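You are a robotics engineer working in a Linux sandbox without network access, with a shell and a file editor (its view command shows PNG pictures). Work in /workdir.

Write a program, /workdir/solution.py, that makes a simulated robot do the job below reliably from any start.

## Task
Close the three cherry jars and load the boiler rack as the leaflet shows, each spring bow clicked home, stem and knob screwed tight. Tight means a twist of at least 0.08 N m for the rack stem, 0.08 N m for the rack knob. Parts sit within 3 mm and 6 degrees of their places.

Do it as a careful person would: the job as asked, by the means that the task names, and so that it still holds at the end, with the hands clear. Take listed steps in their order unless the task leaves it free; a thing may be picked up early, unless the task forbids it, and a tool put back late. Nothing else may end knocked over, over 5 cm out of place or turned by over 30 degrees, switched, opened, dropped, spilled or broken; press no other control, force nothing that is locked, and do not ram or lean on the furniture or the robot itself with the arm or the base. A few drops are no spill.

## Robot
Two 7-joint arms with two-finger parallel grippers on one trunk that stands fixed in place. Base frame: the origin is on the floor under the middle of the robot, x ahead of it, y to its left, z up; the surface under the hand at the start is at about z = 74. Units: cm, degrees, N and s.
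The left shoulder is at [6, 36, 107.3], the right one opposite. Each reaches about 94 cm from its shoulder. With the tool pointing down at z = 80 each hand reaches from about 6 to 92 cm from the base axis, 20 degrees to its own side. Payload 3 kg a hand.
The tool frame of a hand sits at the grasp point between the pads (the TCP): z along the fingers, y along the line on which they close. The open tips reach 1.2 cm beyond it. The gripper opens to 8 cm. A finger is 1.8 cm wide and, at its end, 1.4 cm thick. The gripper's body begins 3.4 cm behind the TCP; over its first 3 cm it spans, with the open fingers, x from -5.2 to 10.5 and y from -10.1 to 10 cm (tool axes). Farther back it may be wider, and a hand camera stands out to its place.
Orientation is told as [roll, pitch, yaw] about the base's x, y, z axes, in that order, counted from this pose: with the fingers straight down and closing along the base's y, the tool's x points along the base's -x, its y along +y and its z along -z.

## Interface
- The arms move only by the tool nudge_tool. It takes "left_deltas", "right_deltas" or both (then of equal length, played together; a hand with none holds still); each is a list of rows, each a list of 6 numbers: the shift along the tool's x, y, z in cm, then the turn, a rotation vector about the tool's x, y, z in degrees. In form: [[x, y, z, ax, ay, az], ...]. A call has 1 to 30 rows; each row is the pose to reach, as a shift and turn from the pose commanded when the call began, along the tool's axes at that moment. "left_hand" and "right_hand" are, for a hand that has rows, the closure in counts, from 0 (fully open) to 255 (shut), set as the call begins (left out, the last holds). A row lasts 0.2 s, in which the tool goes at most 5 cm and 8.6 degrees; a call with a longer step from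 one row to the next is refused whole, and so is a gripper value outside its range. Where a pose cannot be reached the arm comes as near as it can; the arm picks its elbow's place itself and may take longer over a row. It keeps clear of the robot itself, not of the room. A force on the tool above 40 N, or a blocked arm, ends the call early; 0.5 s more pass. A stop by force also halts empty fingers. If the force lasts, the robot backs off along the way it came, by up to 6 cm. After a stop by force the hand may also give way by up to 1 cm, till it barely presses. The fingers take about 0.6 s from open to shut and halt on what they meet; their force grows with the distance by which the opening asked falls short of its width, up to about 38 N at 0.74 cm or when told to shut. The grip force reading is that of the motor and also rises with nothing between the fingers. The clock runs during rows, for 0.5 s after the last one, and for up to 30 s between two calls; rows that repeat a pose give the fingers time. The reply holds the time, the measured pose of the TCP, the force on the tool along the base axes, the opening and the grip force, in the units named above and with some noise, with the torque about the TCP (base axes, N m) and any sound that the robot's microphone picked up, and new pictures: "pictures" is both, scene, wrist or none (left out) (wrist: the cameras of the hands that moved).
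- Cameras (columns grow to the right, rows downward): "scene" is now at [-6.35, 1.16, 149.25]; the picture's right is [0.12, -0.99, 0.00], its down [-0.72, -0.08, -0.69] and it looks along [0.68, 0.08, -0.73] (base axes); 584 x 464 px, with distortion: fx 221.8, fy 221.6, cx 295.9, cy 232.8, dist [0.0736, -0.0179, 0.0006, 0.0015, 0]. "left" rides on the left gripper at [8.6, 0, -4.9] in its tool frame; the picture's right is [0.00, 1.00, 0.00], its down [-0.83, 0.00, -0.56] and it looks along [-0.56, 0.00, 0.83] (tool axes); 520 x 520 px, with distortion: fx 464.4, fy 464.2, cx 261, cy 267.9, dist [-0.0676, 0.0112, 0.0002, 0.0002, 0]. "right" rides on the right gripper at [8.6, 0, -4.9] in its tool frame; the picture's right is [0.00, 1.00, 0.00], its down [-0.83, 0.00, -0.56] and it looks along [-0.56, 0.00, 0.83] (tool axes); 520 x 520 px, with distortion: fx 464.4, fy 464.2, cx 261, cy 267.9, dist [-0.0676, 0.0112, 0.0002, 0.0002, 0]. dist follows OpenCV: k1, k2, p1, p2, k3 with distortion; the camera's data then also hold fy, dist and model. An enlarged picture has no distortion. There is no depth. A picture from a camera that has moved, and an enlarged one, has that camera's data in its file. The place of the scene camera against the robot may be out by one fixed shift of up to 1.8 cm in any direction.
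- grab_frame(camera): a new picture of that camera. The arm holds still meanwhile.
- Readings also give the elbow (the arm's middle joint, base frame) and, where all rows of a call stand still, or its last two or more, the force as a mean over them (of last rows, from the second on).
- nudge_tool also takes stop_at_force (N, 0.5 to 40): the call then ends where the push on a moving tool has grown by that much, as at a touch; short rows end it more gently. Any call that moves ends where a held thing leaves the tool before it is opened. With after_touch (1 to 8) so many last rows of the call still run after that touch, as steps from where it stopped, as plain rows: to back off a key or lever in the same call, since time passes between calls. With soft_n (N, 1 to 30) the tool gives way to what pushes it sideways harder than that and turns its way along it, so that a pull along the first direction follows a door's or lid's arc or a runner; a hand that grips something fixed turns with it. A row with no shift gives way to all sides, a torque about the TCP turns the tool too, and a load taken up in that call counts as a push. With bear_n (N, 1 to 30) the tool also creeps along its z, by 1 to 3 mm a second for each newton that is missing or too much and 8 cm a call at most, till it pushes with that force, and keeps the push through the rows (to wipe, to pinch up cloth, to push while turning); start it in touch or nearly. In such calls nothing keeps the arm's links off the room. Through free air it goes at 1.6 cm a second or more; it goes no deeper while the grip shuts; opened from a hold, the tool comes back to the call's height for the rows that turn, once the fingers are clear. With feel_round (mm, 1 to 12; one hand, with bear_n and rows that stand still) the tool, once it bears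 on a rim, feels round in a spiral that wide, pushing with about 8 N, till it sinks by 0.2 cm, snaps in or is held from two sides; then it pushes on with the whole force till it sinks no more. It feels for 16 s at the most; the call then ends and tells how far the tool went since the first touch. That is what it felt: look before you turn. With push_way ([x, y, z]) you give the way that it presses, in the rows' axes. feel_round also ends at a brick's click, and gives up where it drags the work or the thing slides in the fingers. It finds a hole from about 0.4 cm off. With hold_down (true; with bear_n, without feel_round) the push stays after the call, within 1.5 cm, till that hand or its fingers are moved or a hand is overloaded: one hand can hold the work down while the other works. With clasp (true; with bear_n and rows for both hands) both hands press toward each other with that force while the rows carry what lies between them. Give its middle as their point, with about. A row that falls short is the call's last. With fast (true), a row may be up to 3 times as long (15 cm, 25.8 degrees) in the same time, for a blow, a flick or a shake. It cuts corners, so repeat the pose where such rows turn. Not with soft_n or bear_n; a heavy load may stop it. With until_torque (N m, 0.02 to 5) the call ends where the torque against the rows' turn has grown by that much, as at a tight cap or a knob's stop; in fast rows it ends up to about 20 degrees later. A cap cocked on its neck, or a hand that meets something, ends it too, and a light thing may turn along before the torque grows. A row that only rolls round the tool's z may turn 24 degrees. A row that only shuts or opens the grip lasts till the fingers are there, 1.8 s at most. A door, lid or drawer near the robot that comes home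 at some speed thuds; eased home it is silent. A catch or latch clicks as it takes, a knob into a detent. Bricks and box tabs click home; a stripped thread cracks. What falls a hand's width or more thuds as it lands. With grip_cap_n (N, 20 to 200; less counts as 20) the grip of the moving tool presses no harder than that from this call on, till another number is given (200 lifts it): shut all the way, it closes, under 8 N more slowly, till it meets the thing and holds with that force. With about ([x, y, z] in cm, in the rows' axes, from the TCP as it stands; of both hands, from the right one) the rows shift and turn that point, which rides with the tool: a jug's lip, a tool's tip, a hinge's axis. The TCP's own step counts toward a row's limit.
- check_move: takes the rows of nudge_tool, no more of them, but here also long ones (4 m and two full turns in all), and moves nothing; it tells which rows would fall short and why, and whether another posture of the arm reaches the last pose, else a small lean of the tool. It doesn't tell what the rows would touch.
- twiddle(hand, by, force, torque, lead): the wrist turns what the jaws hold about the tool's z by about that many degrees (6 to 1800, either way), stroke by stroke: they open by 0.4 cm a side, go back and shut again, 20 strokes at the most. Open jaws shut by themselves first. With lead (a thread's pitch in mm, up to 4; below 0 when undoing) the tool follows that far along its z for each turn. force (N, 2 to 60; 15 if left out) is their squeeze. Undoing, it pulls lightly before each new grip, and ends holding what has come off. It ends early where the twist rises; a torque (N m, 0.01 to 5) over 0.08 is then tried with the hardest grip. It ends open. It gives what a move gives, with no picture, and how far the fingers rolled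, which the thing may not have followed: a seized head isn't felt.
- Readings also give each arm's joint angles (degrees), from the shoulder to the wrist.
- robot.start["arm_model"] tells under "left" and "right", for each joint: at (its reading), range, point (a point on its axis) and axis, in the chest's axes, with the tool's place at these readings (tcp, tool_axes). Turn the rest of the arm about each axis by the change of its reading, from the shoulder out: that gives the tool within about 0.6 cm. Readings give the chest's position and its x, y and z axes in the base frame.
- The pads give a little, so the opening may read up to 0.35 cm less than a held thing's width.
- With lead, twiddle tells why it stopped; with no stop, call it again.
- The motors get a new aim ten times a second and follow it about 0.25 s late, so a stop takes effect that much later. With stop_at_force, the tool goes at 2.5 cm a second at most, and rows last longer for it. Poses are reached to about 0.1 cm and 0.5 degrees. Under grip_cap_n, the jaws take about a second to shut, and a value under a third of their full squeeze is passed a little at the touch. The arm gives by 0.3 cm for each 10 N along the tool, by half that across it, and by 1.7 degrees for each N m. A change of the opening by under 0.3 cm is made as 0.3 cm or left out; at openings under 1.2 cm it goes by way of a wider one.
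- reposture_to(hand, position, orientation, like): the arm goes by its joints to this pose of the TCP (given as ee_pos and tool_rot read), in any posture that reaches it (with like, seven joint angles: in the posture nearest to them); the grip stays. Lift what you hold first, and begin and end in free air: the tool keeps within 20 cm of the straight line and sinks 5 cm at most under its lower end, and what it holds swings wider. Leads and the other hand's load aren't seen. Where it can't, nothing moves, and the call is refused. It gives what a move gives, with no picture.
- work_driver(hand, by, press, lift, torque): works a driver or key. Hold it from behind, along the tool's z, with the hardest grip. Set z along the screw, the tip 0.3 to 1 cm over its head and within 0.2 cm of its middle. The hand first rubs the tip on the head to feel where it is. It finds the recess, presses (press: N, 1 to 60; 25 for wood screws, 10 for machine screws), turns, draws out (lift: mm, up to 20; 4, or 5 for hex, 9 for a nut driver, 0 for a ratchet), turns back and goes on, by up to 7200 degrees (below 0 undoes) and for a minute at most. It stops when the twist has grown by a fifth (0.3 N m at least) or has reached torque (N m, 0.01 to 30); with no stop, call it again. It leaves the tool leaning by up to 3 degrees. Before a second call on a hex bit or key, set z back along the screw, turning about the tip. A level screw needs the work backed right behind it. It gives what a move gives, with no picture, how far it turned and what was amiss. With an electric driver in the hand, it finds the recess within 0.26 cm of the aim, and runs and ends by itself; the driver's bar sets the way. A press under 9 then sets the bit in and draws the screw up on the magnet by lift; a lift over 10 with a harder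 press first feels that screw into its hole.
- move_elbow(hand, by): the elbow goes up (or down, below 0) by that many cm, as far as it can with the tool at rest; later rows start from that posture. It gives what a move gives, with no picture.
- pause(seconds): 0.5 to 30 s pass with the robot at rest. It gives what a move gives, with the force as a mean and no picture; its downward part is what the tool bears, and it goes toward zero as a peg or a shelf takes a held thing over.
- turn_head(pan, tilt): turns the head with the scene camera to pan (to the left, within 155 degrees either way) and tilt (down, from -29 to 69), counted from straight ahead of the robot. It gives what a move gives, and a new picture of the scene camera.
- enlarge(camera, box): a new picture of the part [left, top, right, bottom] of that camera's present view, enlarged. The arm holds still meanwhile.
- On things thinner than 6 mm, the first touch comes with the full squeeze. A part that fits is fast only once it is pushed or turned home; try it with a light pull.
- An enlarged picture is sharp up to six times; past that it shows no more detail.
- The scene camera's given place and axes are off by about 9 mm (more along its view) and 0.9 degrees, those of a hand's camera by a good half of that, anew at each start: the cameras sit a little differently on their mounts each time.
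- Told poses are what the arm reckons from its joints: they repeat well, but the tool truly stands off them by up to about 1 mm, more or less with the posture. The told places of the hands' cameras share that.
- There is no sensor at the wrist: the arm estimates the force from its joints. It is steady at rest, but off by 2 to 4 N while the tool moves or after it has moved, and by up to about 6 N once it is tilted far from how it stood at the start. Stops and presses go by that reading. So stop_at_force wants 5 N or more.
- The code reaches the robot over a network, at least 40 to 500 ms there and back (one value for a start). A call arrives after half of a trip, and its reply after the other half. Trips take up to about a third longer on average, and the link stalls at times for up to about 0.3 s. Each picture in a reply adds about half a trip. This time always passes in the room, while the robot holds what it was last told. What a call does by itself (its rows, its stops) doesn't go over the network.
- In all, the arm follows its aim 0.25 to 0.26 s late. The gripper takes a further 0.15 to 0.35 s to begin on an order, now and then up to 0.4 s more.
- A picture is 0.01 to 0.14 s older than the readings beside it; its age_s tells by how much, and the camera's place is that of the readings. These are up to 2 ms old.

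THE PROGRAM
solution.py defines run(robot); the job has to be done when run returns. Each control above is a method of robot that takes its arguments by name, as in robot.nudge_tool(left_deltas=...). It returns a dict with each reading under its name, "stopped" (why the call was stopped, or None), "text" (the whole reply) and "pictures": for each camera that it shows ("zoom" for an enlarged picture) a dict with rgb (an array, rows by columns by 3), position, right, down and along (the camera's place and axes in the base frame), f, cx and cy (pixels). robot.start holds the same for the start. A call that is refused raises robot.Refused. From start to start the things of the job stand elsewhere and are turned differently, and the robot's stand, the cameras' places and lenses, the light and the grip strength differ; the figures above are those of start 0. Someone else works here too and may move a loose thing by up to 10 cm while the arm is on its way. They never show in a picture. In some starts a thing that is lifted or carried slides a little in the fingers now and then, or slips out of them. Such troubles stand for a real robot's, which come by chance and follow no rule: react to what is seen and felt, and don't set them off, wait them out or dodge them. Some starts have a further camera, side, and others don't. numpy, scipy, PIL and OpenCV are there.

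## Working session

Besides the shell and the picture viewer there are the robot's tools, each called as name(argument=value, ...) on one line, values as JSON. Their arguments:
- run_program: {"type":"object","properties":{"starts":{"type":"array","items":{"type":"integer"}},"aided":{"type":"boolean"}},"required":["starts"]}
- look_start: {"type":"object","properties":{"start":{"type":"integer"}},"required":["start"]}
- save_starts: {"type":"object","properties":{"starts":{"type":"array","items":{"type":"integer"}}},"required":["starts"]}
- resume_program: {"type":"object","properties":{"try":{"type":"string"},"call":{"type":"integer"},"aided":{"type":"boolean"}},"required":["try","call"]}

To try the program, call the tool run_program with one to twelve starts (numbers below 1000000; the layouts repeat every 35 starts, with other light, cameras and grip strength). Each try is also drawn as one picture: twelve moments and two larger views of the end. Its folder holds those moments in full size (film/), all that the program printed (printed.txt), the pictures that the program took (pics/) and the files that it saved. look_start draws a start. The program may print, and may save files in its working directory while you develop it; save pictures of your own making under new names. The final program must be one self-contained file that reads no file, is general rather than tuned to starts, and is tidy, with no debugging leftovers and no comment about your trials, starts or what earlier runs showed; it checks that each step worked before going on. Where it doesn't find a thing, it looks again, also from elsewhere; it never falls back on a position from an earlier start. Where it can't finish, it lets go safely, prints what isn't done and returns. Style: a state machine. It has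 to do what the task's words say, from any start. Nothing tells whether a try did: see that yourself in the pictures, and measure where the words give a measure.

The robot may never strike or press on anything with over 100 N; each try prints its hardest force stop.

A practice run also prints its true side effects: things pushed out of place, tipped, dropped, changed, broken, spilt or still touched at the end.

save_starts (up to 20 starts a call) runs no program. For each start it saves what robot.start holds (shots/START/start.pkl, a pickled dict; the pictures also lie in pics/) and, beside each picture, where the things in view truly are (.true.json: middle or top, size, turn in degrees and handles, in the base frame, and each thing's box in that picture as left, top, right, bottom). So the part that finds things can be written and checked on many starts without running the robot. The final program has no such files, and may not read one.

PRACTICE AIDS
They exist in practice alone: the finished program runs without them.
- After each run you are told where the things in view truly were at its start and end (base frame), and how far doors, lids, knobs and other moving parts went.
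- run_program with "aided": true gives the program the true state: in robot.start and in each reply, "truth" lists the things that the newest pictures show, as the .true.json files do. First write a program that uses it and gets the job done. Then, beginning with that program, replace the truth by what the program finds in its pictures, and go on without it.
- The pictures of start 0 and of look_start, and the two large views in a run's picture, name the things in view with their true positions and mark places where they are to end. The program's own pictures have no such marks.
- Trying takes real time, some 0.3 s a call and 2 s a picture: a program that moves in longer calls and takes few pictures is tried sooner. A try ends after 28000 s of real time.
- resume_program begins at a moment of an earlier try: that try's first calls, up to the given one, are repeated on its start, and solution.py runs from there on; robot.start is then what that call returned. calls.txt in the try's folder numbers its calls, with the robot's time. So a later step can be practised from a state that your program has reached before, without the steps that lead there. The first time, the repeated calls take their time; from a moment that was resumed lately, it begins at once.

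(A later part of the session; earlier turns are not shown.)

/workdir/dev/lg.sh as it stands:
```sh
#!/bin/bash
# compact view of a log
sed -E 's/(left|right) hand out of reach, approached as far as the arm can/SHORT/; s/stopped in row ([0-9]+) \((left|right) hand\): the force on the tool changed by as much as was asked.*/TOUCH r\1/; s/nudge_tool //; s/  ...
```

```bash
cd /workdir; cat dev/src/p3_arms* dev/src/p0_base*
```

```text
# ------------------------------------------------------------------------------------------------
# Arms
# ------------------------------------------------------------------------------------------------

FLANGE, WRIST_OFFSET, UPPER_ARM, FOREARM, FOREARM_KINK = 21.07, 8.8, 32.7, 39.3, 12.1
NEAREST, FARTHEST = 26.0, 71.3  # from the shoulder to the wrist
ROLL_SPAN = 152.0               # of the last joint, either way from its middle
PARK_JOINTS = [-30, -27, -24, 133, -11, 73, 10]
Posture = namedtuple("Posture", "span roll bend wrist forearm elbow")


class Arm:
    """One arm: where it is, what it can reach, and its moves."""

    def __init__(self, robot, name):
        self.robot, self.name = robot, name
        self.side = 1 if name == "left" else -1
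        model = robot.start["arm_model"][name]
        self.shoulder = np.add(robot.start["chest position"], model["point"][0])
        self.mid_roll = self.side * np.mean(model["range"][6])
        self.park = move(*self.shoulder) @ move(az=58 * self.side) @ move(42, 0, 7) @ DOWN
        self.bias = np.eye(4)  # from the tool's told pose to the one that its camera's implies
        self.read(robot.start)
        self.aim = self.pose
        picture = robot.start["pictures"][name]
        self.mount = inv(self.pose) @ camera_pose(picture)
        self.frame = [0, 0, *picture["rgb"].shape[1::-1]]
        self.camera_error = np.eye(4)
        self.emptied = False  # whether something has slipped out since the jaws were last set

    def read(self, reply):
        self.reply = reply
        turn = Rotation.from_euler("xyz", reply[self.name + "_tool_rot"], degrees=True)
        self.pose = (move(*reply[self.name + "_ee_pos"], *turn.as_rotvec(degrees=True))
                     @ DOWN @ self.bias)
        self.width = reply[self.name + "_width"]
        self.joints = np.array(reply[self.name + "_joint angles"])
        self.roll = self.side * self.joints[6]

    def look(self):
        picture = self.robot.enlarge(camera=self.name, box=self.frame)["pictures"]["zoom"]
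        change = inv(self.pose) @ camera_pose(picture) @ inv(self.mount)
        self.pose, self.aim, self.bias = np.array([self.pose, self.aim, self.bias]) @ change
        view = View.of(picture, self.camera_error)
        view.screens = self.fingers()
        return view

    def fingers(self):
        return [(FINGER, self.pose @ move(az=turn) @ move(y=self.width / 2)) for turn in (0, 180)]

    def parked(self):
        return norm(origin(self.pose - self.park)) < 3

    # What the arm can reach

    def posture(self, tools):
        """The arm's posture, elbow up, at these tool poses."""
        along = tools[..., :3, 2]
        flange = origin(tools) - FLANGE * along
        reach = flange - self.shoulder
        depth = dot(reach, along)
        span = np.hypot(depth, norm(reach - depth[..., None] * along, axis=-1) - WRIST_OFFSET)
        cosine = (FOREARM ** 2 + span ** 2 - UPPER_ARM ** 2) / (2 * FOREARM * span)
        dip, forearm = np.arccos(np.clip(cosine, -1, 1))[..., None], reach
        for _ in range(4):
            outward = unit(forearm - dot(forearm, along)[..., None] * along)
            wrist = flange - WRIST_OFFSET * outward
            line = unit(wrist - self.shoulder)
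            upward = unit(UP - line[..., 2:] * line)
            from_elbow, forearm = (np.cos(angle) * line - np.sin(angle) * upward
                                   for angle in (dip, dip + np.radians(FOREARM_KINK)))
        roll = np.degrees(np.arctan2(-dot(outward, tools[..., :3, 1]),
                                     -dot(outward, tools[..., :3, 0])))
        bend = np.degrees(np.arccos(dot(forearm, along)))
        return Posture(span, wrap(roll - self.mid_roll), bend, wrist, forearm,
                       wrist - FOREARM * from_elbow)

    def strain(self, tools):
        """How near the arm is to a limit at these poses: 0 is at ease, inf is out of reach."""
        posture = self.posture(tools)
        slack = np.stack([(FARTHEST - posture.span) / 3, (posture.span - NEAREST) / 6,
                          (ROLL_SPAN - np.abs(posture.roll)) / 20, (posture.bend - 20) / 18,
                          (norm(posture.wrist - self.shoulder * [1, -1, 1], axis=-1) - 30) / 6])
        costs = (np.clip(1 - slack, 0, 1) ** 2).sum(0) + (posture.span - 50).clip(0) / 40
        return np.where(slack.min(0) < 0, np.inf, costs)

    # Paths

    def polar(self, tool, roll):
        """A pose as radius, bearing and height about the shoulder, lean (2) and twist."""
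        x, y, z = origin(tool) - self.shoulder
        bearing = np.degrees(np.arctan2(y, x))
        local = move(az=-bearing) @ tool
        swing = unit(np.cross(-UP, local[:3, 2])) * np.degrees(np.arccos(-local[2, 2].clip(-1, 1)))
        twist = heading(move(0, 0, 0, *-swing) @ local @ DOWN)
        return np.array([np.hypot(x, y), bearing, z, *swing[:2], roll + wrap(twist - roll)])

    def from_polar(self, values):
        radius, bearing, z, lean_x, lean_y, twist = values.T
        return (move(*self.shoulder, az=bearing) @ move(radius, 0, z, lean_x, lean_y)
                @ move(az=twist) @ DOWN)

    def route(self, goal, height):
        """Three runs of poses: up to a height, round the shoulder, and down to the goal."""
        first = self.polar(self.aim, self.roll)
        last = self.polar(goal, self.mid_roll + self.posture(goal).roll)
        corners = np.array([first, first, last, last])
        corners[1:3, 2] = np.maximum(corners[1:3, 2], height - self.shoulder[2])
        counts = norm(np.diff(corners, axis=0) * [1, 1.2, 1, .5, .5, .5], axis=1).astype(int) + 1
        values = np.vstack([np.linspace(a, b, count + 1)[1:]
                            for a, b, count in zip(corners, corners[1:], counts)])
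        for _ in range(3):
            span = self.posture(self.from_polar(values[:-1])).span
            values[:-1, 0] -= span - np.clip(span, NEAREST - 1, FARTHEST + 0.2)
        return np.split(self.from_polar(values), np.cumsum(counts)[:2])

    def lifted(self, rise):
        """The pose that much higher up, or as far up as the arm reaches."""
        rise = np.clip(self.park[2, 3] - self.aim[2, 3], 0, rise)
        poses = move(z=np.linspace(0, rise, 8)) @ self.aim
        return poses[np.argmax(np.append(self.posture(poses[1:]).span, np.inf) > FARTHEST)]

    def line(self, goal):
        """Poses along the straight line to the goal."""
        whole = steps_of(inv(self.aim) @ goal)
        count = int(norm(whole * [5, 5, 5, 1, 1, 1])) + 1
        return self.aim @ motion(np.linspace(0, 1, count + 1)[1:, None] * whole)

    # Moves

    def send(self, poses, **options):
        """One call through these poses. Returns whether it ended at a touch that was asked for."""
        rows = steps_of(self.bias @ inv(self.aim) @ poses @ inv(self.bias)).tolist()
        self.read(self.robot.nudge_tool(**{self.name + "_deltas": rows}, **options))
        stopped = self.reply["stopped"] or ""
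        short = any("out of reach" in key for key in self.reply)
        self.emptied |= "left the tool" in stopped
        if stopped or short or "bear_n" in options:
            self.aim = self.pose
        else:
            # Rows count from the commanded pose, which the readings give only roughly.
            slack = np.repeat([0.08, 0.3], 3)
            off = 0.7 * steps_of(inv(self.pose) @ poses[-1])
            self.aim = self.pose @ motion(off.clip(-slack, slack))
        if short:
            raise Snag(f"the {self.name} arm fell short")
        if stopped and "as was asked" not in stopped:
            raise Snag(stopped)
        return bool(stopped)

    def follow(self, path, pace=4.3, **options):
        """Go along a path at up to `pace` cm a row, starting and ending gently."""
        path = np.concatenate([self.line(path[0]), path[1:]])
        steps = steps_of(inv(np.concatenate([[self.aim], path[:-1]])) @ path)
        costs = np.maximum(norm(steps[:, :3], axis=1) / pace, norm(steps[:, 3:], axis=1) / 6.8)
        total, picks, spent = costs.sum(), [], 0.0
        for index, (done, cost) in enumerate(zip(np.cumsum(costs), costs)):
            allowed = min(1.0, 0.45 + 0.5 * min(done, total - done))
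            if spent and spent + cost > allowed:
                picks.append(index - 1)
                spent = 0.0
            spent += cost
        rows = path[picks + [-1, -1]]
        while len(rows):
            turned = norm(steps_of(inv(self.aim) @ rows[:30])[:, 3:], axis=1)
            count = int(np.argmax(np.append(turned, np.inf) > 110))
            if self.send(rows[:count], **options):
                return True
            rows = rows[count:]
        return False

    def slide(self, goal, **options):
        return self.follow(self.line(goal), **options)

    def grip(self, opening):
        counts = int(np.clip(round(255 * (1 - opening / 8)), 0, 255))
        self.emptied = False
        self.send(np.array([self.aim] * 3), **{self.name + "_hand": counts})

    def raise_elbow(self):
        """Bring the arm back to the posture that `posture` reckons with."""
        sag = self.posture(self.pose).elbow[2] - self.reply[self.name + "_elbow"][2]
        if sag > 3:
            self.read(self.robot.move_elbow(hand=self.name, by=float(sag)))
            self.aim = self.pose

    def unwind(self):
        """Go to the parking place by the joints, from high up, which undoes a twisted posture."""
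        turn = Rotation.from_matrix((self.park @ DOWN)[:3, :3]).as_euler("xyz", degrees=True)
        self.read(self.robot.reposture_to(hand=self.name, position=origin(self.park).tolist(),
                                          orientation=turn.tolist(), like=PARK_JOINTS))
        self.aim = self.pose

    def twiddle(self, **options):
        self.read(self.robot.twiddle(hand=self.name, **options))
        self.aim = self.pose
        return self.reply["stopped"] or ""
"""Close three cherry jars and load the boiler rack with a two-armed robot.

Lengths are in cm, angles in degrees, and poses are 4x4 matrices in the base frame. Things are
found by fitting the edges of their solid models to the pictures; `Job` is the state machine.
"""
from collections import namedtuple
from functools import cache
from itertools import chain, product

import cv2
import numpy as np
from numpy.linalg import inv, norm
from scipy.ndimage import minimum_filter
from scipy.optimize import least_squares, linear_sum_assignment
from scipy.spatial import cKDTree
from scipy.spatial.transform import Rotation


class Snag(Exception):
    """A step did not work out as planned."""


# ------------------------------------------------------------------------------------------------
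# Poses. All helpers also take stacks of values.
# ------------------------------------------------------------------------------------------------

def motion(steps):
    """The pose for a shift and a rotation vector, [x, y, z, ax, ay, az]."""
    steps = np.asarray(steps, float)
    flat = steps.reshape(-1, 6)
    poses = np.tile(np.eye(4), (len(flat), 1, 1))
    poses[:, :3, :3] = Rotation.from_rotvec(flat[:, 3:], degrees=True).as_matrix()
    poses[:, :3, 3] = flat[:, :3]
    return poses.reshape(steps.shape[:-1] + (4, 4))


def steps_of(poses):
    """The inverse of `motion`."""
    turns = Rotation.from_matrix(poses[..., :3, :3].reshape(-1, 3, 3)).as_rotvec(degrees=True)
    return np.concatenate([origin(poses), turns.reshape(poses.shape[:-2] + (3,))], -1)


def move(x=0, y=0, z=0, ax=0, ay=0, az=0):
    return motion(np.stack(np.broadcast_arrays(x, y, z, ax, ay, az), -1))


def origin(poses):
    return poses[..., :3, 3]


def heading(poses):
    return np.degrees(np.arctan2(poses[..., 1, 0], poses[..., 0, 0]))


def lean(poses):
    """The angle between a pose's z and the vertical."""
    return np.degrees(np.arccos(np.minimum(np.abs(poses[..., 2, 2]), 1)))


def rotate(poses, vectors):
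    return vectors @ np.swapaxes(poses[..., :3, :3], -1, -2)


def place(poses, points):
    """Points (n, 3), given in the frame of each pose, in the base frame."""
    return rotate(poses, np.atleast_2d(points)) + origin(poses)[..., None, :]


def apart(a, b):
    """The level distance between two poses."""
    return norm(origin(a - b)[..., :2], axis=-1)


def dot(a, b):
    return np.einsum("...i,...i", a, b)


def unit(vectors):
    return vectors / (norm(vectors, axis=-1, keepdims=True) + 1e-12)


def wrap(angle):
    return (angle + 180) % 360 - 180


def grid(*axes):
    """All combinations of the values on the axes, one to a row."""
    return np.stack(np.meshgrid(*axes, indexing="ij"), -1).reshape(-1, len(axes))


UP = np.array([0.0, 0.0, 1.0])
DOWN = move(ay=180)  # the tool with its fingers straight down
TABLE_Z = 74.0
```

```bash
cd /workdir; cat dev/src/p5_plan*
```

```text
# ------------------------------------------------------------------------------------------------
# How each part is held, and where it goes
# ------------------------------------------------------------------------------------------------

class Grip:
    """A family of grasps: tool poses in a part's frame, by spin and by tilt about the jaws' line.

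    `at` is the point between the pads (or several), its z toward the hand; the tips go `depth`
    past it. A tilt below 0 leans the hand toward its camera. With `skews` the hand also comes in
    askew (`entries`), and the part turns square to the pads (`poses`) as they close.
    """

    def __init__(self, at, depth, spins, tilts, widths, opening, release, skews=np.eye(4)):
        self.widths, self.opening, self.release = widths, opening, release
        tilts = np.array(tilts, float)
        past = (depth - 0.9 * np.abs(np.sin(np.radians(tilts)))) / np.cos(np.radians(tilts))
        spun = (at.reshape(-1, 1, 4, 4) @ move(az=spins)).reshape(-1, 1, 1, 4, 4)
        skews = skews.reshape(-1, 1, 4, 4)
        tilted = DOWN @ move(ay=tilts) @ move(z=past - 1.2)
        self.rests = inv(spun).reshape(-1, 4, 4).repeat(len(skews), 0)  # with the hand's side up
        self.entries, self.poses = (
            (spun @ turns @ tilted).reshape(-1, len(tilts), 4, 4)
            for turns in (skews, np.broadcast_to(np.eye(4), skews.shape)))
        askew = norm(steps_of(inv(self.poses) @ self.entries)[..., 3:], axis=-1)
        self.costs = np.abs(tilts) / 15 + 0.5 * (tilts != 0) + askew / 8


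ANY_SPIN = np.arange(0, 360, 15)
ROD_TILTS = [0, -30, 30, -45, 45]  # a rod slips into the pads' groove from lesser tilts
GRIPS = {
    JAR: Grip(move(z=5.7), 1.2, ANY_SPIN, [0, -12, 12, -24, 24], (5.0, 5.9), 7.8, 7.0),
    RING: Grip(move(4.12, 0, 0.12), 0.7, [0, 180], [0, -10, 10, -20, 20], (0.7, 1.3), 3.0, 2.2),
    LID: Grip(move(z=0.7), 0.5, ANY_SPIN, [0, -10, 10, -20, 20], (5.4, 5.9), 7.4, 7.0),
    BOW: Grip(move(z=0.1), 0.9, [90, -90], [0, -8, -16, -24], (6.4, 7.0), 8.0, 7.8),
    STEM: Grip(move(z=11.7), 1.2, ANY_SPIN, ROD_TILTS, (1.2, 1.7), 4.0, 3.0),
    KNOB: Grip(move(z=3.0), 1.2, ANY_SPIN, [0, -15, 15], (3.5, 4.1), 6.0, 5.5),
    THERMOMETER: Grip(move(z=15.0), 1.2, ANY_SPIN, ROD_TILTS, (1.0, 1.6), 4.0, 3.0),
}


def sideways(z, camera):
    """Points on a part's axis to take it by from its y, the camera up (1) or down (-1) the axis."""
    return move(z=z, ax=-90) @ move(az=np.multiply(camera, 90))


def lying(z, depth, widths, opening):
    """All sorts of grasps of a round part that lies on its side."""
    return Grip(sideways(z, 1), depth, [0, 180], [0, -30, 30], widths, opening, opening,
                skews=move(az=[0, -20, 20, -40, 40]))


# A ring that lies on something flat is taken with the very tips.
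LOW_TAB = Grip(move(4.12, 0, 0.12), 0.3, [0, 180], [0], (0.7, 1.3), 3.0, 2.2)
# A part that lies on its side or upside down is taken so and given to the other hand.
TO_HAND_OVER = {
    JAR: Grip(sideways(2.6, -1), 1.2, [0], [0, -12], (4.8, 5.6), 7.8, 7.0),
    LID: Grip(move(z=0.5, ax=180), 0.5, ANY_SPIN, [0, -10, 10, -20, 20], (5.4, 5.9), 7.4, 7.4),
    BOW: Grip(np.concatenate([sideways([-2.2], -1), move(z=-2.2, az=[90, -90]) @ move(ax=180)]),
              0.38, [0], [0, -12], (6.4, 7.0), 8.0, 8.0),
    STEM: Grip(sideways([6, 4, 8, 3], [-1, -1, -1, 1]), 0.6, [0], [0], (1.2, 1.7), 3.6, 3.6),
    KNOB: Grip(np.concatenate([sideways([0.45], -1), move(z=0.5, az=ANY_SPIN) @ move(ax=180)]),
               0.7, [0], [0], (1.7, 2.2), 4.0, 4.0),
    THERMOMETER: Grip(sideways([8, 5.5, 11, 5.5], [-1, -1, -1, 1]), 0.5, [0], [0], (0.9, 1.5),
                      3.6, 3.6),
}
# Where none of that can be done, a part is first laid down elsewhere: a bow pinched by its
# strip, a ring by its wall.
PINCH = Grip(move([0, 0.85, -0.85, 3.29, -3.29], 0.6, [0, 0.17, 0.17, -1.15, -1.15], ax=-90)
             @ move(az=[0, -22, 22, -87, 87]), 0.7, [0, 180], np.arange(-18, 43, 6), (-1, 0.6),
             1.5, 1.5, skews=move(0, 0, 0, *grid([0, -7, 7], [0], [0, -9, 9]).T))
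WALL = Grip(move(az=np.arange(45, 316, 15)) @ move(2.5, 0, 0.12), 0.3, [90, -90],
            [0, -15, 15, -30, 30], (0.2, 0.9), 1.8, 1.8)
TO_LAY_DOWN = {
    JAR: [Grip(move(z=5.7), 1.2, ANY_SPIN, np.arange(-48, 49, 12), (5.0, 5.9), 7.8, 7.0),
          lying([3.5, 1.5, 5.5], 1.2, (4.8, 7.2), 8.0)],
    RING: [WALL],
    LID: [GRIPS[LID], TO_HAND_OVER[LID]],
    BOW: [PINCH],
    STEM: [lying([7, 5, 9, 3, 11, 12.5], 0.6, (1.2, 1.7), 4.2)],
    KNOB: [GRIPS[KNOB], lying([2.65], 1.2, (3.5, 4.1), 7.0)],
    THERMOMETER: [lying([8, 5, 11, 2.5, 13.5, 1, 15.5], 0.5, (0.9, 1.6), 4.2)],
}
# An upright rod is taken from the side and above, so that the same hand can lay it flat.
TO_TIP_OVER = {shape: Grip(move(az=ANY_SPIN) @ sideways(z, -1), 0.85, [0], [45], (0.9, 1.7), 4, 3.6)
               for shape, z in ((STEM, 10.5), (THERMOMETER, 12.5))}

# In the leaflet's order: what each part goes on and where, how far above that place it first
# meets it, the push (N) that puts it home, how far short of home that push may seem to end, and
# the depth that is then left to screw.
Step = namedtuple("Step", "base places entry push slack thread", defaults=[0.28, 0])
STEPS = {
    JAR: Step(RACK, COLLARS, 1.6, 8),
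    RING: Step(JAR, [move(z=7.4)], 0.8, 0, 0.16),
    LID: Step(JAR, [move(z=7.65)], 0.6, 7),
    BOW: Step(JAR, [move(z=8.93, az=90)], 3.0, 26),
    STEM: Step(RACK, [move(z=1.8)], 1.4, 6, 0.6, 0.5),
    KNOB: Step(STEM, [move(z=13)], 1.2, 6, 0.28, 0.8),
    THERMOMETER: Step(RACK, [SOCKET], 3.5, 7, 2),
}
SET_DOWN = Step(None, [], 0, 6)
DETOUR_COST = 4
HEMMED_IN = 18  # the cost of a grasp that has no room
Push = namedtuple("Push", "cost arm start shift")


class Plan(namedtuple("Plan", "cost part arm grip index seat then", defaults=[None])):
    """An arm takes a part with one grasp of a grip, to a seat or `then` to the other hand."""

    @property
    def grasp(self):
        return self.grip.poses[self.index]

    @property
    def entry(self):
        return self.part.pose @ self.grip.entries[self.index]

    @property
    def way(self):
        """The steepest way up from the entry that keeps the part between the jaws."""
        across = self.entry[:3, 1]
        return unit(UP - across * across[2])

    def holds(self):
        return self.grip.widths[0] < self.arm.width < self.grip.widths[1] and not self.arm.emptied

    def engaged(self):
        """Whether a part that screws or clicks on sits on its seat, and so must not be lifted."""
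        if self.part.shape not in (BOW, STEM, KNOB) or self.then or not self.seat.base:
            return False
        off = inv(self.seat.pose) @ self.part.pose
        askew = self.part.shape is BOW and abs(off[1, 0]) > 0.17
        return norm(off[:2, 3]) < 0.5 and off[2, 3] < 1.1 and off[2, 2] > 0.995 and not askew


class Seat:
    """A place for a part: on a base, or (with no base) a spare spot on the table."""

    def __init__(self, base, local):
        self.base, self.local = base, local

    @property
    def pose(self):
        return self.base.pose @ self.local if self.base else self.local


def cheapest(plans):
    return min(plans, key=lambda plan: plan.cost)


class Planner:
    def __init__(self, world, arms):
        self.world, self.arms, self.table = world, arms, None
        self.failed = []  # tool poses at which a grasp came to nothing

    def other(self, arm):
        return self.arms[1 - self.arms.index(arm)]

    def open_seats(self, shape):
        step, done = STEPS[shape], [part for part in self.world.all(shape) if part.done]
        seats = [Seat(base, local) for base in self.world.all(step.base) for local in step.places]
        return [seat for seat in seats if all(apart(seat.pose, part.pose) > 2 for part in done)]

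    def viewpoint(self, arms, target, distance, tilt=15, roll=None):
        """The arm and the tool pose from which best to look at a point."""
        turns, best = grid(ANY_SPIN, [-20, -10, 0, 15, 30]), (np.inf, None, None)
        for arm in arms:
            tools = move(az=turns[:, 0]) @ DOWN @ move(ay=turns[:, 1])
            tools = move(*(target - place(tools @ arm.mount, [0, 0, distance])[:, 0]).T) @ tools
            wanted = arm.roll - arm.mid_roll if roll is None else roll
            costs = (np.abs(turns[:, 1] - tilt) / 15 + arm.parked() + arm.strain(tools)
                     + np.abs(arm.posture(tools).roll - wanted) / (150 if roll is None else 25))
            for index in np.argsort(costs):
                if costs[index] >= best[0]:
                    break
                tool = tools[index:index + 1]
                cost = (costs[index] + crowding(self.world.gaps(arm, tool, 8) - 1.5)[0]
                        + 3 * self.world.hidden(target + [[0, 0, 3]], origin(tool @ arm.mount))[0])
                best = min(best, (cost, arm, tool[0]), key=lambda entry: entry[0])
        return best[1:]

    def path(self, arm, goal):
        """The lowest way to a goal that keeps clear of everything."""
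        for height in np.append(np.arange(min(arm.aim[2, 3], goal[2, 3]), 112, 3), 112):
            up, across, down = arm.route(goal, height)
            if self.world.gaps(arm, across[::-2], arm.width).min() > 2:
                break
        return np.concatenate([up, across, down])

    def put_costs(self, arm, part, grip, tools, seat):
        costs = self.world.effort(arm, tools, grip.release, part, seat.pose)
        if seat.base and part.shape in (JAR, *RODS):
            fine = np.isfinite(costs)
            mouth = place(seat.pose, circles((0.6, STEPS[part.shape].entry + 0.6)))
            costs[fine] += 4 * self.world.hidden(mouth, origin(tools[fine] @ arm.mount), part)
        return costs

    def futility(self, tools):
        return sum(15 * (norm(tools - tool, axis=(1, 2)) < 0.8) for tool in self.failed)

    def best_pick(self, arm, part, grip, later=0):
        """The least cost of picking a part, with the later costs of each grasp, and that grasp."""
        tools, costs = (part.pose @ grip.entries).reshape(-1, 4, 4), (grip.costs + later).ravel()
        costs = costs + self.futility(tools)
        least, best = costs + arm.strain(tools), (np.inf, 0)
        for some in np.array_split(least.argsort(), len(tools) // 20 + 1):
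            if least[some[0]] < best[0]:
                efforts = self.world.effort(arm, tools[some], grip.opening, part, part.pose)
                best = min(best, *zip(costs[some] + efforts, some))
        return best[0], np.unravel_index(best[1], grip.costs.shape)

    def straight(self, arm, part, seat, grip, put_costs):
        """The plan that takes a part to a seat in an arm's grip, from the other hand if need be."""
        cost, index = self.best_pick(arm, part, grip, put_costs)
        plan = Plan(cost + 0.7 * arm.parked(), part, arm, grip, index, seat)
        if part.pose[2, 2] > 0.7 or part.shape is RING:
            return plan
        costs, giving = (put_costs + grip.costs)[0], TO_HAND_OVER[part.shape]
        taking = Plan(costs.min(), part, arm, grip, (0, costs.argmin()), seat)
        cost, index = self.best_pick(self.other(arm), part, giving, taking.cost)
        return cheapest([Plan(cost, part, self.other(arm), giving, index, None, taking), plan])

    def direct(self, parts, seats):
        """The best plan for each of some like parts (rows) and each seat (columns)."""
        shape, columns = parts[0].shape, []
        for seat in seats:
            ways = []
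            for arm, grip in product(self.arms, [GRIPS[shape], LOW_TAB][:1 + (shape is RING)]):
                costs = self.put_costs(arm, parts[0], grip, seat.pose @ grip.poses, seat)
                # A ring held the other way round is hard to see; other parts go on at any spin.
                costs = costs + [[0], [3]] if shape is RING else costs.min(0, keepdims=True)
                ways.append((arm, grip, costs + 5 * (grip is LOW_TAB)))
            columns.append([cheapest(self.straight(arm, part, seat, grip, costs)
                                     for arm, grip, costs in ways) for part in parts])
        return list(zip(*columns))

    def ahead(self):
        """A planner for the table as it will be once the jars stand in the rack."""
        jars = [Thing(JAR, pose, 0.1) for pose in self.world.all(RACK)[0].pose @ COLLARS]
        lids = [Thing(LID, jar.pose @ STEPS[LID].places[0], 0.1) for jar in jars]
        others = [thing for thing in self.world.things if thing.shape not in (JAR, RING, LID)]
        return Planner(World(jars + lids + others), self.arms)

    def spare_poses(self, plan):
        """Poses in which a plan's hand may rest its part on the roomiest bare places."""
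        part, rest, poses = plan.part, plan.grip.rests[plan.index[0]], []
        body = place(rest, part.shape.skin)
        rest = move(az=np.arange(0, 360, 45)) @ move(*-body.mean(0)[:2], -body[:, 2].min()) @ rest
        spots = move(*grid(np.arange(36, 69, 4), np.arange(-44, 45, 4)).T, TABLE_Z)
        bare = colour_match(self.table, {"wood": circles((1, 0), (3, 0), (6, 0))}, spots) > 0.7
        room = cKDTree(self.world.points(but=part)[:, :2]).query(origin(spots)[:, :2])[0]
        strain = plan.arm.strain(spots[:, None] @ rest @ plan.grasp).min(1)
        merit = np.minimum(room, 13) - 0.08 * np.abs(spots[:, 1, 3]) - 20 * ~bare - strain
        for _ in range(4):
            poses += list(spots[merit.argmax()] @ rest)
            merit[apart(spots, spots[merit.argmax()]) < 14] -= 10
        return np.array(poses)

    def aside(self, plan, spares, later=0):
        """The plan changed so that its part goes down on the table, at the best of some poses."""
        tools = move(z=0.4) @ spares @ plan.grasp
        costs = later + self.world.effort(plan.arm, tools, plan.grip.release, plan.part, spares[0])
        return plan._replace(cost=costs.min(), seat=Seat(None, spares[costs.argmin()]), then=None)

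    def loose_picks(self, part):
        """The best way for each arm and grip to pick up a part that is only to be laid down."""
        for grip in [TO_TIP_OVER[part.shape]] if part.upright_rod() else TO_LAY_DOWN[part.shape]:
            shoving = 0
            if part.shape in RODS:  # a rod swings wide as it turns square to the pads
                swung = part.pose @ grip.entries[:, 0] @ inv(grip.poses[:, 0])
                hits = np.array([self.world.inside(points, part)
                                 for points in place(swung, part.shape.skin)])
                shoving = HEMMED_IN * (hits > hits.min())[:, None]
            for arm in self.arms:
                cost, index = self.best_pick(arm, part, grip, shoving)
                yield Plan(cost, part, arm, grip, index, None)

    def detours(self, part, seat, later):
        """Plans that lay a part down where it is easier to take, going by the planner `later`."""
        for plan in self.loose_picks(part):
            if np.isfinite(plan.cost):
                spares = self.spare_poses(plan)
                laid = [Thing(part.shape, tidied(part.shape, pose), 0.1) for pose in spares]
                sequels = np.array([sequel.cost for sequel, in later.direct(laid, [seat])])
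                yield self.aside(plan, spares, plan.cost + DETOUR_COST + sequels)

    def share_out(self, parts):
        """A plan for each of some like parts, each to a seat of its own."""
        seats = self.open_seats(parts[0].shape)
        table = self.direct(parts, seats)
        costs = [[min(plan.cost, 1000) - 20 * (apart(plan.part.pose, seat.pose) < 2)
                  for plan, seat in zip(row, seats)] for row in table]
        return [table[row][column] for row, column in zip(*linear_sum_assignment(costs))]

    def eased(self, plan, later):
        """The plan, or a detour for its part where that comes cheaper."""
        if plan.cost < 2 * DETOUR_COST:
            return plan
        return cheapest([plan, *self.detours(plan.part, (plan.then or plan).seat, later)])

    def plan(self, parts):
        """The next move for some like parts. Bows leave their corners before jars hem them in."""
        if parts[0].shape is JAR and not self.world.missing(BOW):
            later = self.ahead()
            for plan in later.share_out(self.world.all(BOW)):
                eased = self.eased(plan, later)
                if eased is not plan:
                    return eased
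        plans = self.share_out(parts)
        if cheapest(plans).cost > 2 * DETOUR_COST:
            plans = [self.eased(plan, self) for plan in plans]
        return cheapest(plans)

    def cleared(self, plan):
        """The plan, or one that first lays down an upright rod that keeps the arm from its part."""
        rods = [thing for thing in self.world.things
                if thing.upright_rod() and not thing.carrier and thing is not plan.part]

        def cost_without(gone):
            rest = World(thing for thing in self.world.things if thing not in gone)
            picks = Planner(rest, self.arms).loose_picks(plan.part)
            return cheapest(picks).cost + 2 * DETOUR_COST * len(gone)

        if plan.cost > 2 * DETOUR_COST:
            for rod in min([[], *([rod] for rod in rods), rods], key=cost_without):
                detours = list(self.detours(rod, self.open_seats(rod.shape)[0], self.ahead()))
                if detours and np.isfinite(cheapest(detours).cost):
                    return cheapest(detours)
        return plan

    def pushes(self, part):
        """Ways to push a low part into the open with shut fingers, if no grasp has room."""
        points = part.points()
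        if points[:, 2].max() > TABLE_Z + 4.4 or cheapest(self.loose_picks(part)).cost < HEMMED_IN:
            return
        others = cKDTree(self.world.points(but=part))
        offsets, spins = grid([0, -0.6, 0.6], np.arange(0, 360, 45)).T
        for bearing in move(az=ANY_SPIN):
            way = bearing[:3, 0]
            blocked = [self.world.inside(points + way * step / 4, part) for step in range(24)]
            if max(blocked) > blocked[0] + 3:
                continue
            rear = points[points @ way < np.min(points @ way) + 0.5].mean(0)
            starts = move(*rear[:2], TABLE_Z + 1.5) @ bearing @ move(-2.4, offsets, az=spins) @ DOWN
            strokes = move(*np.outer(np.linspace(0, 7, 7), way).T)[:, None] @ starts
            room = others.query(points + 5 * way)[0].clip(0, 4).mean()
            for arm in self.arms:
                costs = self.world.effort(arm, strokes, 0, part, part.pose).max(0)
                costs += self.futility(starts)
                if costs.min() < HEMMED_IN:
                    yield Push(costs.min() - 2 * room, arm, starts[costs.argmin()], 7 * way)

    def best_spin(self, plan):
        """The seat of a held part, spun as far as its symmetry allows to suit the arm."""
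        part, seat = plan.part, plan.seat
        if not seat.base:
            return seat
        spins = move(az=np.arange(0, 360, part.shape.period or 7.5))
        costs = self.put_costs(plan.arm, part, plan.grip, seat.pose @ spins @ inv(part.local), seat)
        if np.isinf(costs.min()):
            raise Snag(f"there is no room to put the {part.shape.name} in place")
        return Seat(seat.base, seat.local @ spins[costs.argmin()])

    def meeting(self, plan):
        """The pose in free air at which a part changes hands, and the plan from there on."""
        giver, taking, options = plan.arm, plan.then, []
        hand = np.vstack([HAND.skin, *(place(inv(giver.pose) @ pose, FINGER.skin)
                                       for _, pose in giver.fingers())])
        places = move(*grid([40, 44, 48, 52], [-6, 0, 6], [97, 102, 107]).T)[:, None]
        for spin in range(len(taking.grip.poses)):
            then = taking._replace(index=(spin, taking.index[1]))
            room = hand_gaps(place(inv(then.grasp) @ plan.grasp, hand), then.grip.opening).min()
            if room > 0.1:
                # Each hand comes from its own side, and as far as may be from above.
                across = giver.side * unit((then.grasp - plan.grasp)[:3, 2])
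                level = move(0, 0, 0, *unit(np.cross(across, [0, 1, 0]) + [1e-6, 0, 0])
                             * np.degrees(np.arccos(across[1].clip(-1, 1))))
                poses = (places @ move(ay=ANY_SPIN) @ level).reshape(-1, 4, 4)
                costs = crowding(room) + norm(origin(poses) - [46, 0, 97], axis=1) / 15
                costs += apart(poses, self.world.all(RACK)[0].pose) < 12
                for each in (plan, then):
                    costs += each.arm.strain(poses @ each.grasp) + 4 * (poses @ each.grasp)[:, 2, 2]
                options += [(costs[index], poses[index], then) for index in costs.argsort()[:36]]
        options = [(cost + sum(crowding(self.world.gaps(each.arm, (pose @ each.grasp)[None], 8))[0]
                               for each in (plan, then)), pose, then)
                   for cost, pose, then in sorted(options, key=lambda option: option[0])[:60]]
        if not options or np.isinf(min(option[0] for option in options)):
            raise Snag(f"the hands can't meet to pass the {plan.part.shape.name}")
        return min(options, key=lambda option: option[0])[1:]
```

```bash
cd /workdir; cat runs/043_start100/printed.txt | tail -20; dev/lg.sh runs/043_start100/log.txt | tail -90 | cut -c1-230
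```

```text
carry: the left arm fell short
carry: the left arm fell short
carry: the left arm fell short
recover: the left arm fell short
recover: the left arm fell short
recover: the left arm fell short
recover: the left arm fell short
recover: the left arm fell short
recover: the left arm fell short
recover: the left arm fell short
let_go: the left arm fell short
let_go: the left arm fell short
Not in place: 1 x jar, 3 x ring, 3 x lid, 3 x bow, 1 x stem, 1 x knob, 1 x thermometer.
[137] t=392.1 choose
 PLAN jar at [77.23 46.87 74.] left cost=1.2 tilt=0 roll=81 i=3 
[137] t=392.1 locate
 [141] jar ok sup=.60/.60 sh=1.00 mv[-.09 -.04 -.02] err=[-.06 -.08 -.02] tilt=.0/0
 [143] jar ok sup=.56/.56 sh=.95 mv[.02 .02 .01] err=[-.04 -.05 -0.] tilt=.0/0
[143] t=426.0 grasp
[148] t=437.8 carry
 [150] held jar ok sup=.54/.52 sh=.57 mv[-0. .03 .04] err=[.04 .03 .04] tilt=.3/0
 [150] rack ok sup=.76/.76 sh=.49 mv[-.04 -.01 0.] err=[-.02 .02 .05] dyaw=-.3 tilt=.0/0
 [153] held jar ok sup=.55/.55 sh=.57 mv[-.01 -0. .02] err=[-.09 .01 .05] tilt=.3/0
 [153] rack ok sup=.73/.73 sh=.44 mv[-.02 -0. 0.] err=[-.04 .01 .05] dyaw=-.3 tilt=.0/0
[154] t=451.4 insert
 [155] left p=[61.93, 12.03, 80.9] F=[1.2, -.8, -2.5] w=5.34 TOUCH r15
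[155] t=455.0 release
[157] t=458.9 check
 [159] rack ok sup=.75/.75 sh=.53 mv[.03 -.01 0.] err=[-.02 0. .05] dyaw=-.3 tilt=.0/0
 [159] jar ok sup=.57/.58 sh=.96 mv[.07 -.04 .01] err=[-.08 -.06 .01] tilt=.2/0
[159] t=460.1 choose
 PLAN jar at [55.43 43.68 74.] left cost=1.0 tilt=0 roll=126 i=6 
[159] t=460.1 locate
 [161] jar ok sup=.63/.63 sh=1.00 mv[-.01 -.01 -.01] err=[.02 -.02 -.01] tilt=.0/0
 [163] jar ok sup=.61/.61 sh=1.00 mv[.01 .02 0.] err=[.03 -.01 -.01] tilt=.0/0
[163] t=470.2 grasp
[168] t=481.9 carry
 [170] held jar ok sup=.47/.48 sh=.57 mv[.07 .13 .01] err=[-.07 -.04 .05] tilt=.6/0
 [170] rack ok sup=.72/.72 sh=.65 mv[-.01 .03 0.] err=[-.02 .03 .05] dyaw=-.3 tilt=.0/0
 [173] held jar ok sup=.44/.45 sh=.57 mv[.02 .01 -.01] err=[-.06 .02 .02] tilt=.2/1
 [173] rack ok sup=.71/.71 sh=.57 mv[-.01 -.01 0.] err=[-.04 .02 .05] dyaw=-.4 tilt=.0/0
[174] t=495.3 insert
 [175] left p=[61.24, 2.24, 80.94] F=[.9, -.5, -3.2] w=5.34 TOUCH r16
[175] t=499.1 release
[177] t=503.0 check
 [179] rack ok sup=.71/.71 sh=.76 mv[0. .01 0.] err=[-.04 .03 .05] dyaw=-.3 tilt=.0/0
 [179] jar ok sup=.58/.58 sh=.96 mv[.06 -.04 0.] err=[-.07 -.01 0.] tilt=.1/0
[179] t=504.3 choose
 PLAN thermometer at [76.21 35.24 76.] left cost=9.6 tilt=45 roll=-74 i=2 DETOUR
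[179] t=504.3 locate
 [182] thermometer ok sup=.70/.70 sh=.41 mv[-.02 -.02 .02] err=[-.07 -.01 .02] tilt=.4/0
 [183] elbow left off [2.08 -13.75 5.54] roll -27 -> [.96 -4.12 1.73] -7 moved [-0. -0. -.02 0. 0. 0.]
 [185] thermometer ok sup=.74/.75 sh=.61 mv[-.01 .02 0.] err=[-.12 .05 .02] tilt=.1/0
[185] t=527.7 grasp
[190] t=539.4 carry
 [192] left p=[53.93, 32.0, 91.6] F=[-.9, -1.9, .0] w=1.08 q=[15.1, 8.8, -9.3, 161.5, 1.6, -32.6, -167.0] {'SHORT': 'row 4 (row 4: joint 6 at its end (1 is at the shoulder); short by .7 cm and 3.0 degrees)'}
!! carry: the left arm fell short
[192] t=548.2 recover
[193] t=550.5 choose
[193] t=550.5 carry
 [194] move_elbow left p=[53.89, 31.99, 96.51] F=[-1.8, -1.3, -.8] w=1.08 q=[16.5, -2.4, -8.9, 162.6, 8.7, -22.9, -173.5] {'SHORT': 'row 1'}
 [194] elbow left off [3.37 -.29 4.27] roll 187 -> [3.38 -.29 4.26] 187 moved [-.01 -.01 .01 -0. -0. -0.]
 [195] left p=[53.48, 31.98, 91.83] F=[-2.0, -.1, .3] w=1.08 q=[30.6, 8.6, -24.6, 162.4, .5, -32.9, -166.8] {'SHORT': 'row 2 (row 2: joint 6 at its end (1 is at the shoulder); short by 2.1 cm and 1.0 degrees)'}
!! carry: the left arm fell short
[195] t=552.8 recover
[196] t=555.1 carry
 [197] move_elbow left p=[53.52, 31.95, 96.85] F=[-1.0, -1.6, -.7] w=1.08 q=[33.5, -3.5, -23.2, 163.0, 17.2, -23.3, -182.6] {'SHORT': 'row 1'}
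 [197] elbow left off [3.12 -.65 4.24] roll 194 -> [3.12 -.65 4.24] 194 moved [-0. 0. 0. 0. 0. 0.]
 [199] left p=[45.94, 11.47, 85.11] F=[1.8, -.6, .8] w=1.08 q=[-4.6, 33.0, 17.3, 120.0, -134.1, -32.9, 119.3] {'SHORT': 'row 11 (row 11: joint 6, 7 at its end (1 is at the shoulder); short by .3 cm and 3.0 degr
!! carry: the left arm fell short
[199] t=565.4 recover
 [200] left p=[45.8, 11.48, 85.7] F=[1.9, -.6, 1.0] w=1.08 q=[-5.6, 32.0, 18.0, 121.0, -133.2, -32.8, 118.1] {'SHORT': 'row 2 (row 2: joint 6, 7 at its end (1 is at the shoulder); short by 1.1 cm and .0 degrees
!! recover: the left arm fell short
[200] t=566.4 recover
 [201] left p=[45.68, 11.47, 86.43] F=[1.7, -.8, .2] w=1.08 q=[-5.4, 30.7, 17.9, 121.7, -132.9, -33.1, 118.8] {'SHORT': 'row 2 (row 2: joint 6, 7 at its end (1 is at the shoulder); short by 1.1 cm and .0 degree
!! recover: the left arm fell short
[201] t=567.5 recover
 [202] left p=[45.61, 11.46, 87.1] F=[1.2, -1.1, .9] w=1.08 q=[-6.3, 29.6, 18.5, 122.7, -132.0, -33.1, 117.7] {'SHORT': 'row 2 (row 2: joint 6, 7 at its end (1 is at the shoulder); short by 1.1 cm and .0 degree
!! recover: the left arm fell short
[202] t=568.5 recover
 [203] left p=[45.48, 11.49, 87.72] F=[1.7, -.7, -.1] w=1.08 q=[-6.3, 28.3, 18.7, 123.3, -131.7, -33.2, 117.6] {'SHORT': 'row 2 (row 2: joint 6, 7 at its end (1 is at the shoulder); short by 1.1 cm and 1.0 degr
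!! recover: the left arm fell short
[203] t=569.5 recover
 [204] left p=[45.38, 11.43, 88.41] F=[.7, -1.5, .6] w=1.08 q=[-9.0, 27.4, 21.8, 123.8, -133.6, -32.4, 119.8] {'SHORT': 'row 2 (row 2: joint 6, 7 at its end (1 is at the shoulder); short by 1.1 cm and .0 degree
!! recover: the left arm fell short
[204] t=570.6 recover
 [205] left p=[45.31, 11.47, 89.0] F=[.6, -1.7, .8] w=1.08 q=[-9.5, 26.6, 22.1, 124.2, -133.0, -32.9, 119.4] {'SHORT': 'row 2 (row 2: joint 6, 7 at its end (1 is at the shoulder); short by 1.1 cm and .0 degrees
!! recover: the left arm fell short
[205] t=571.6 recover
 [206] left p=[45.18, 11.51, 89.71] F=[1.4, -.9, -.5] w=1.08 q=[-9.7, 25.3, 22.3, 125.0, -132.7, -33.1, 119.3] {'SHORT': 'row 2 (row 2: joint 6, 7 at its end (1 is at the shoulder); short by 1.1 cm and 1.0 degr
!! recover: the left arm fell short
[206] t=572.7 let_go
 [207] move_elbow left p=[45.18, 11.51, 89.71] F=[1.4, -.9, -.4] w=1.08 q=[-9.7, 25.3, 22.3, 125.0, -132.7, -33.1, 119.3] {'SHORT': 'row 1'}
 [207] elbow left off [-11.66 -5.17 7.07] roll -186 -> [-11.67 -5.18 7.07] -186 moved [0. -0. -0. -0. -.09 .05]
 [208] left p=[44.85, 11.23, 89.28] F=[.9, -.3, .5] w=1.08 q=[-10.0, 25.8, 22.6, 125.8, -131.0, -32.5, 119.7] {'SHORT': 'row 1 (row 1: joint 6, 7 at its end (1 is at the shoulder); short by .3 cm and 3.0 degree
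!! let_go: the left arm fell short
[208] t=575.3 let_go
 [209] move_elbow left p=[44.86, 11.22, 89.29] F=[.7, -.4, .5] w=1.08 q=[-10.0, 25.8, 22.6, 125.7, -131.0, -32.5, 119.7] {'SHORT': 'row 1'}
 [209] elbow left off [-11.58 -5.62 7.23] roll -186 -> [-11.58 -5.62 7.23] -186 moved [-.02 -.01 -0. -0. 0. 0.]
 [210] left p=[44.61, 10.91, 88.82] F=[1.3, .0, 1.4] w=1.08 q=[-8.0, 26.0, 20.5, 126.3, -128.8, -32.6, 119.7] {'SHORT': 'row 1 (row 1: joint 6, 7 at its end (1 is at the shoulder); short by .3 cm and 3.0 degree
!! let_go: the left arm fell short
!! Not in place: 1 x jar, 3 x ring, 3 x lid, 3 x bow, 1 x stem, 1 x knob, 1 x thermometer.
cpu 159.731939594
```

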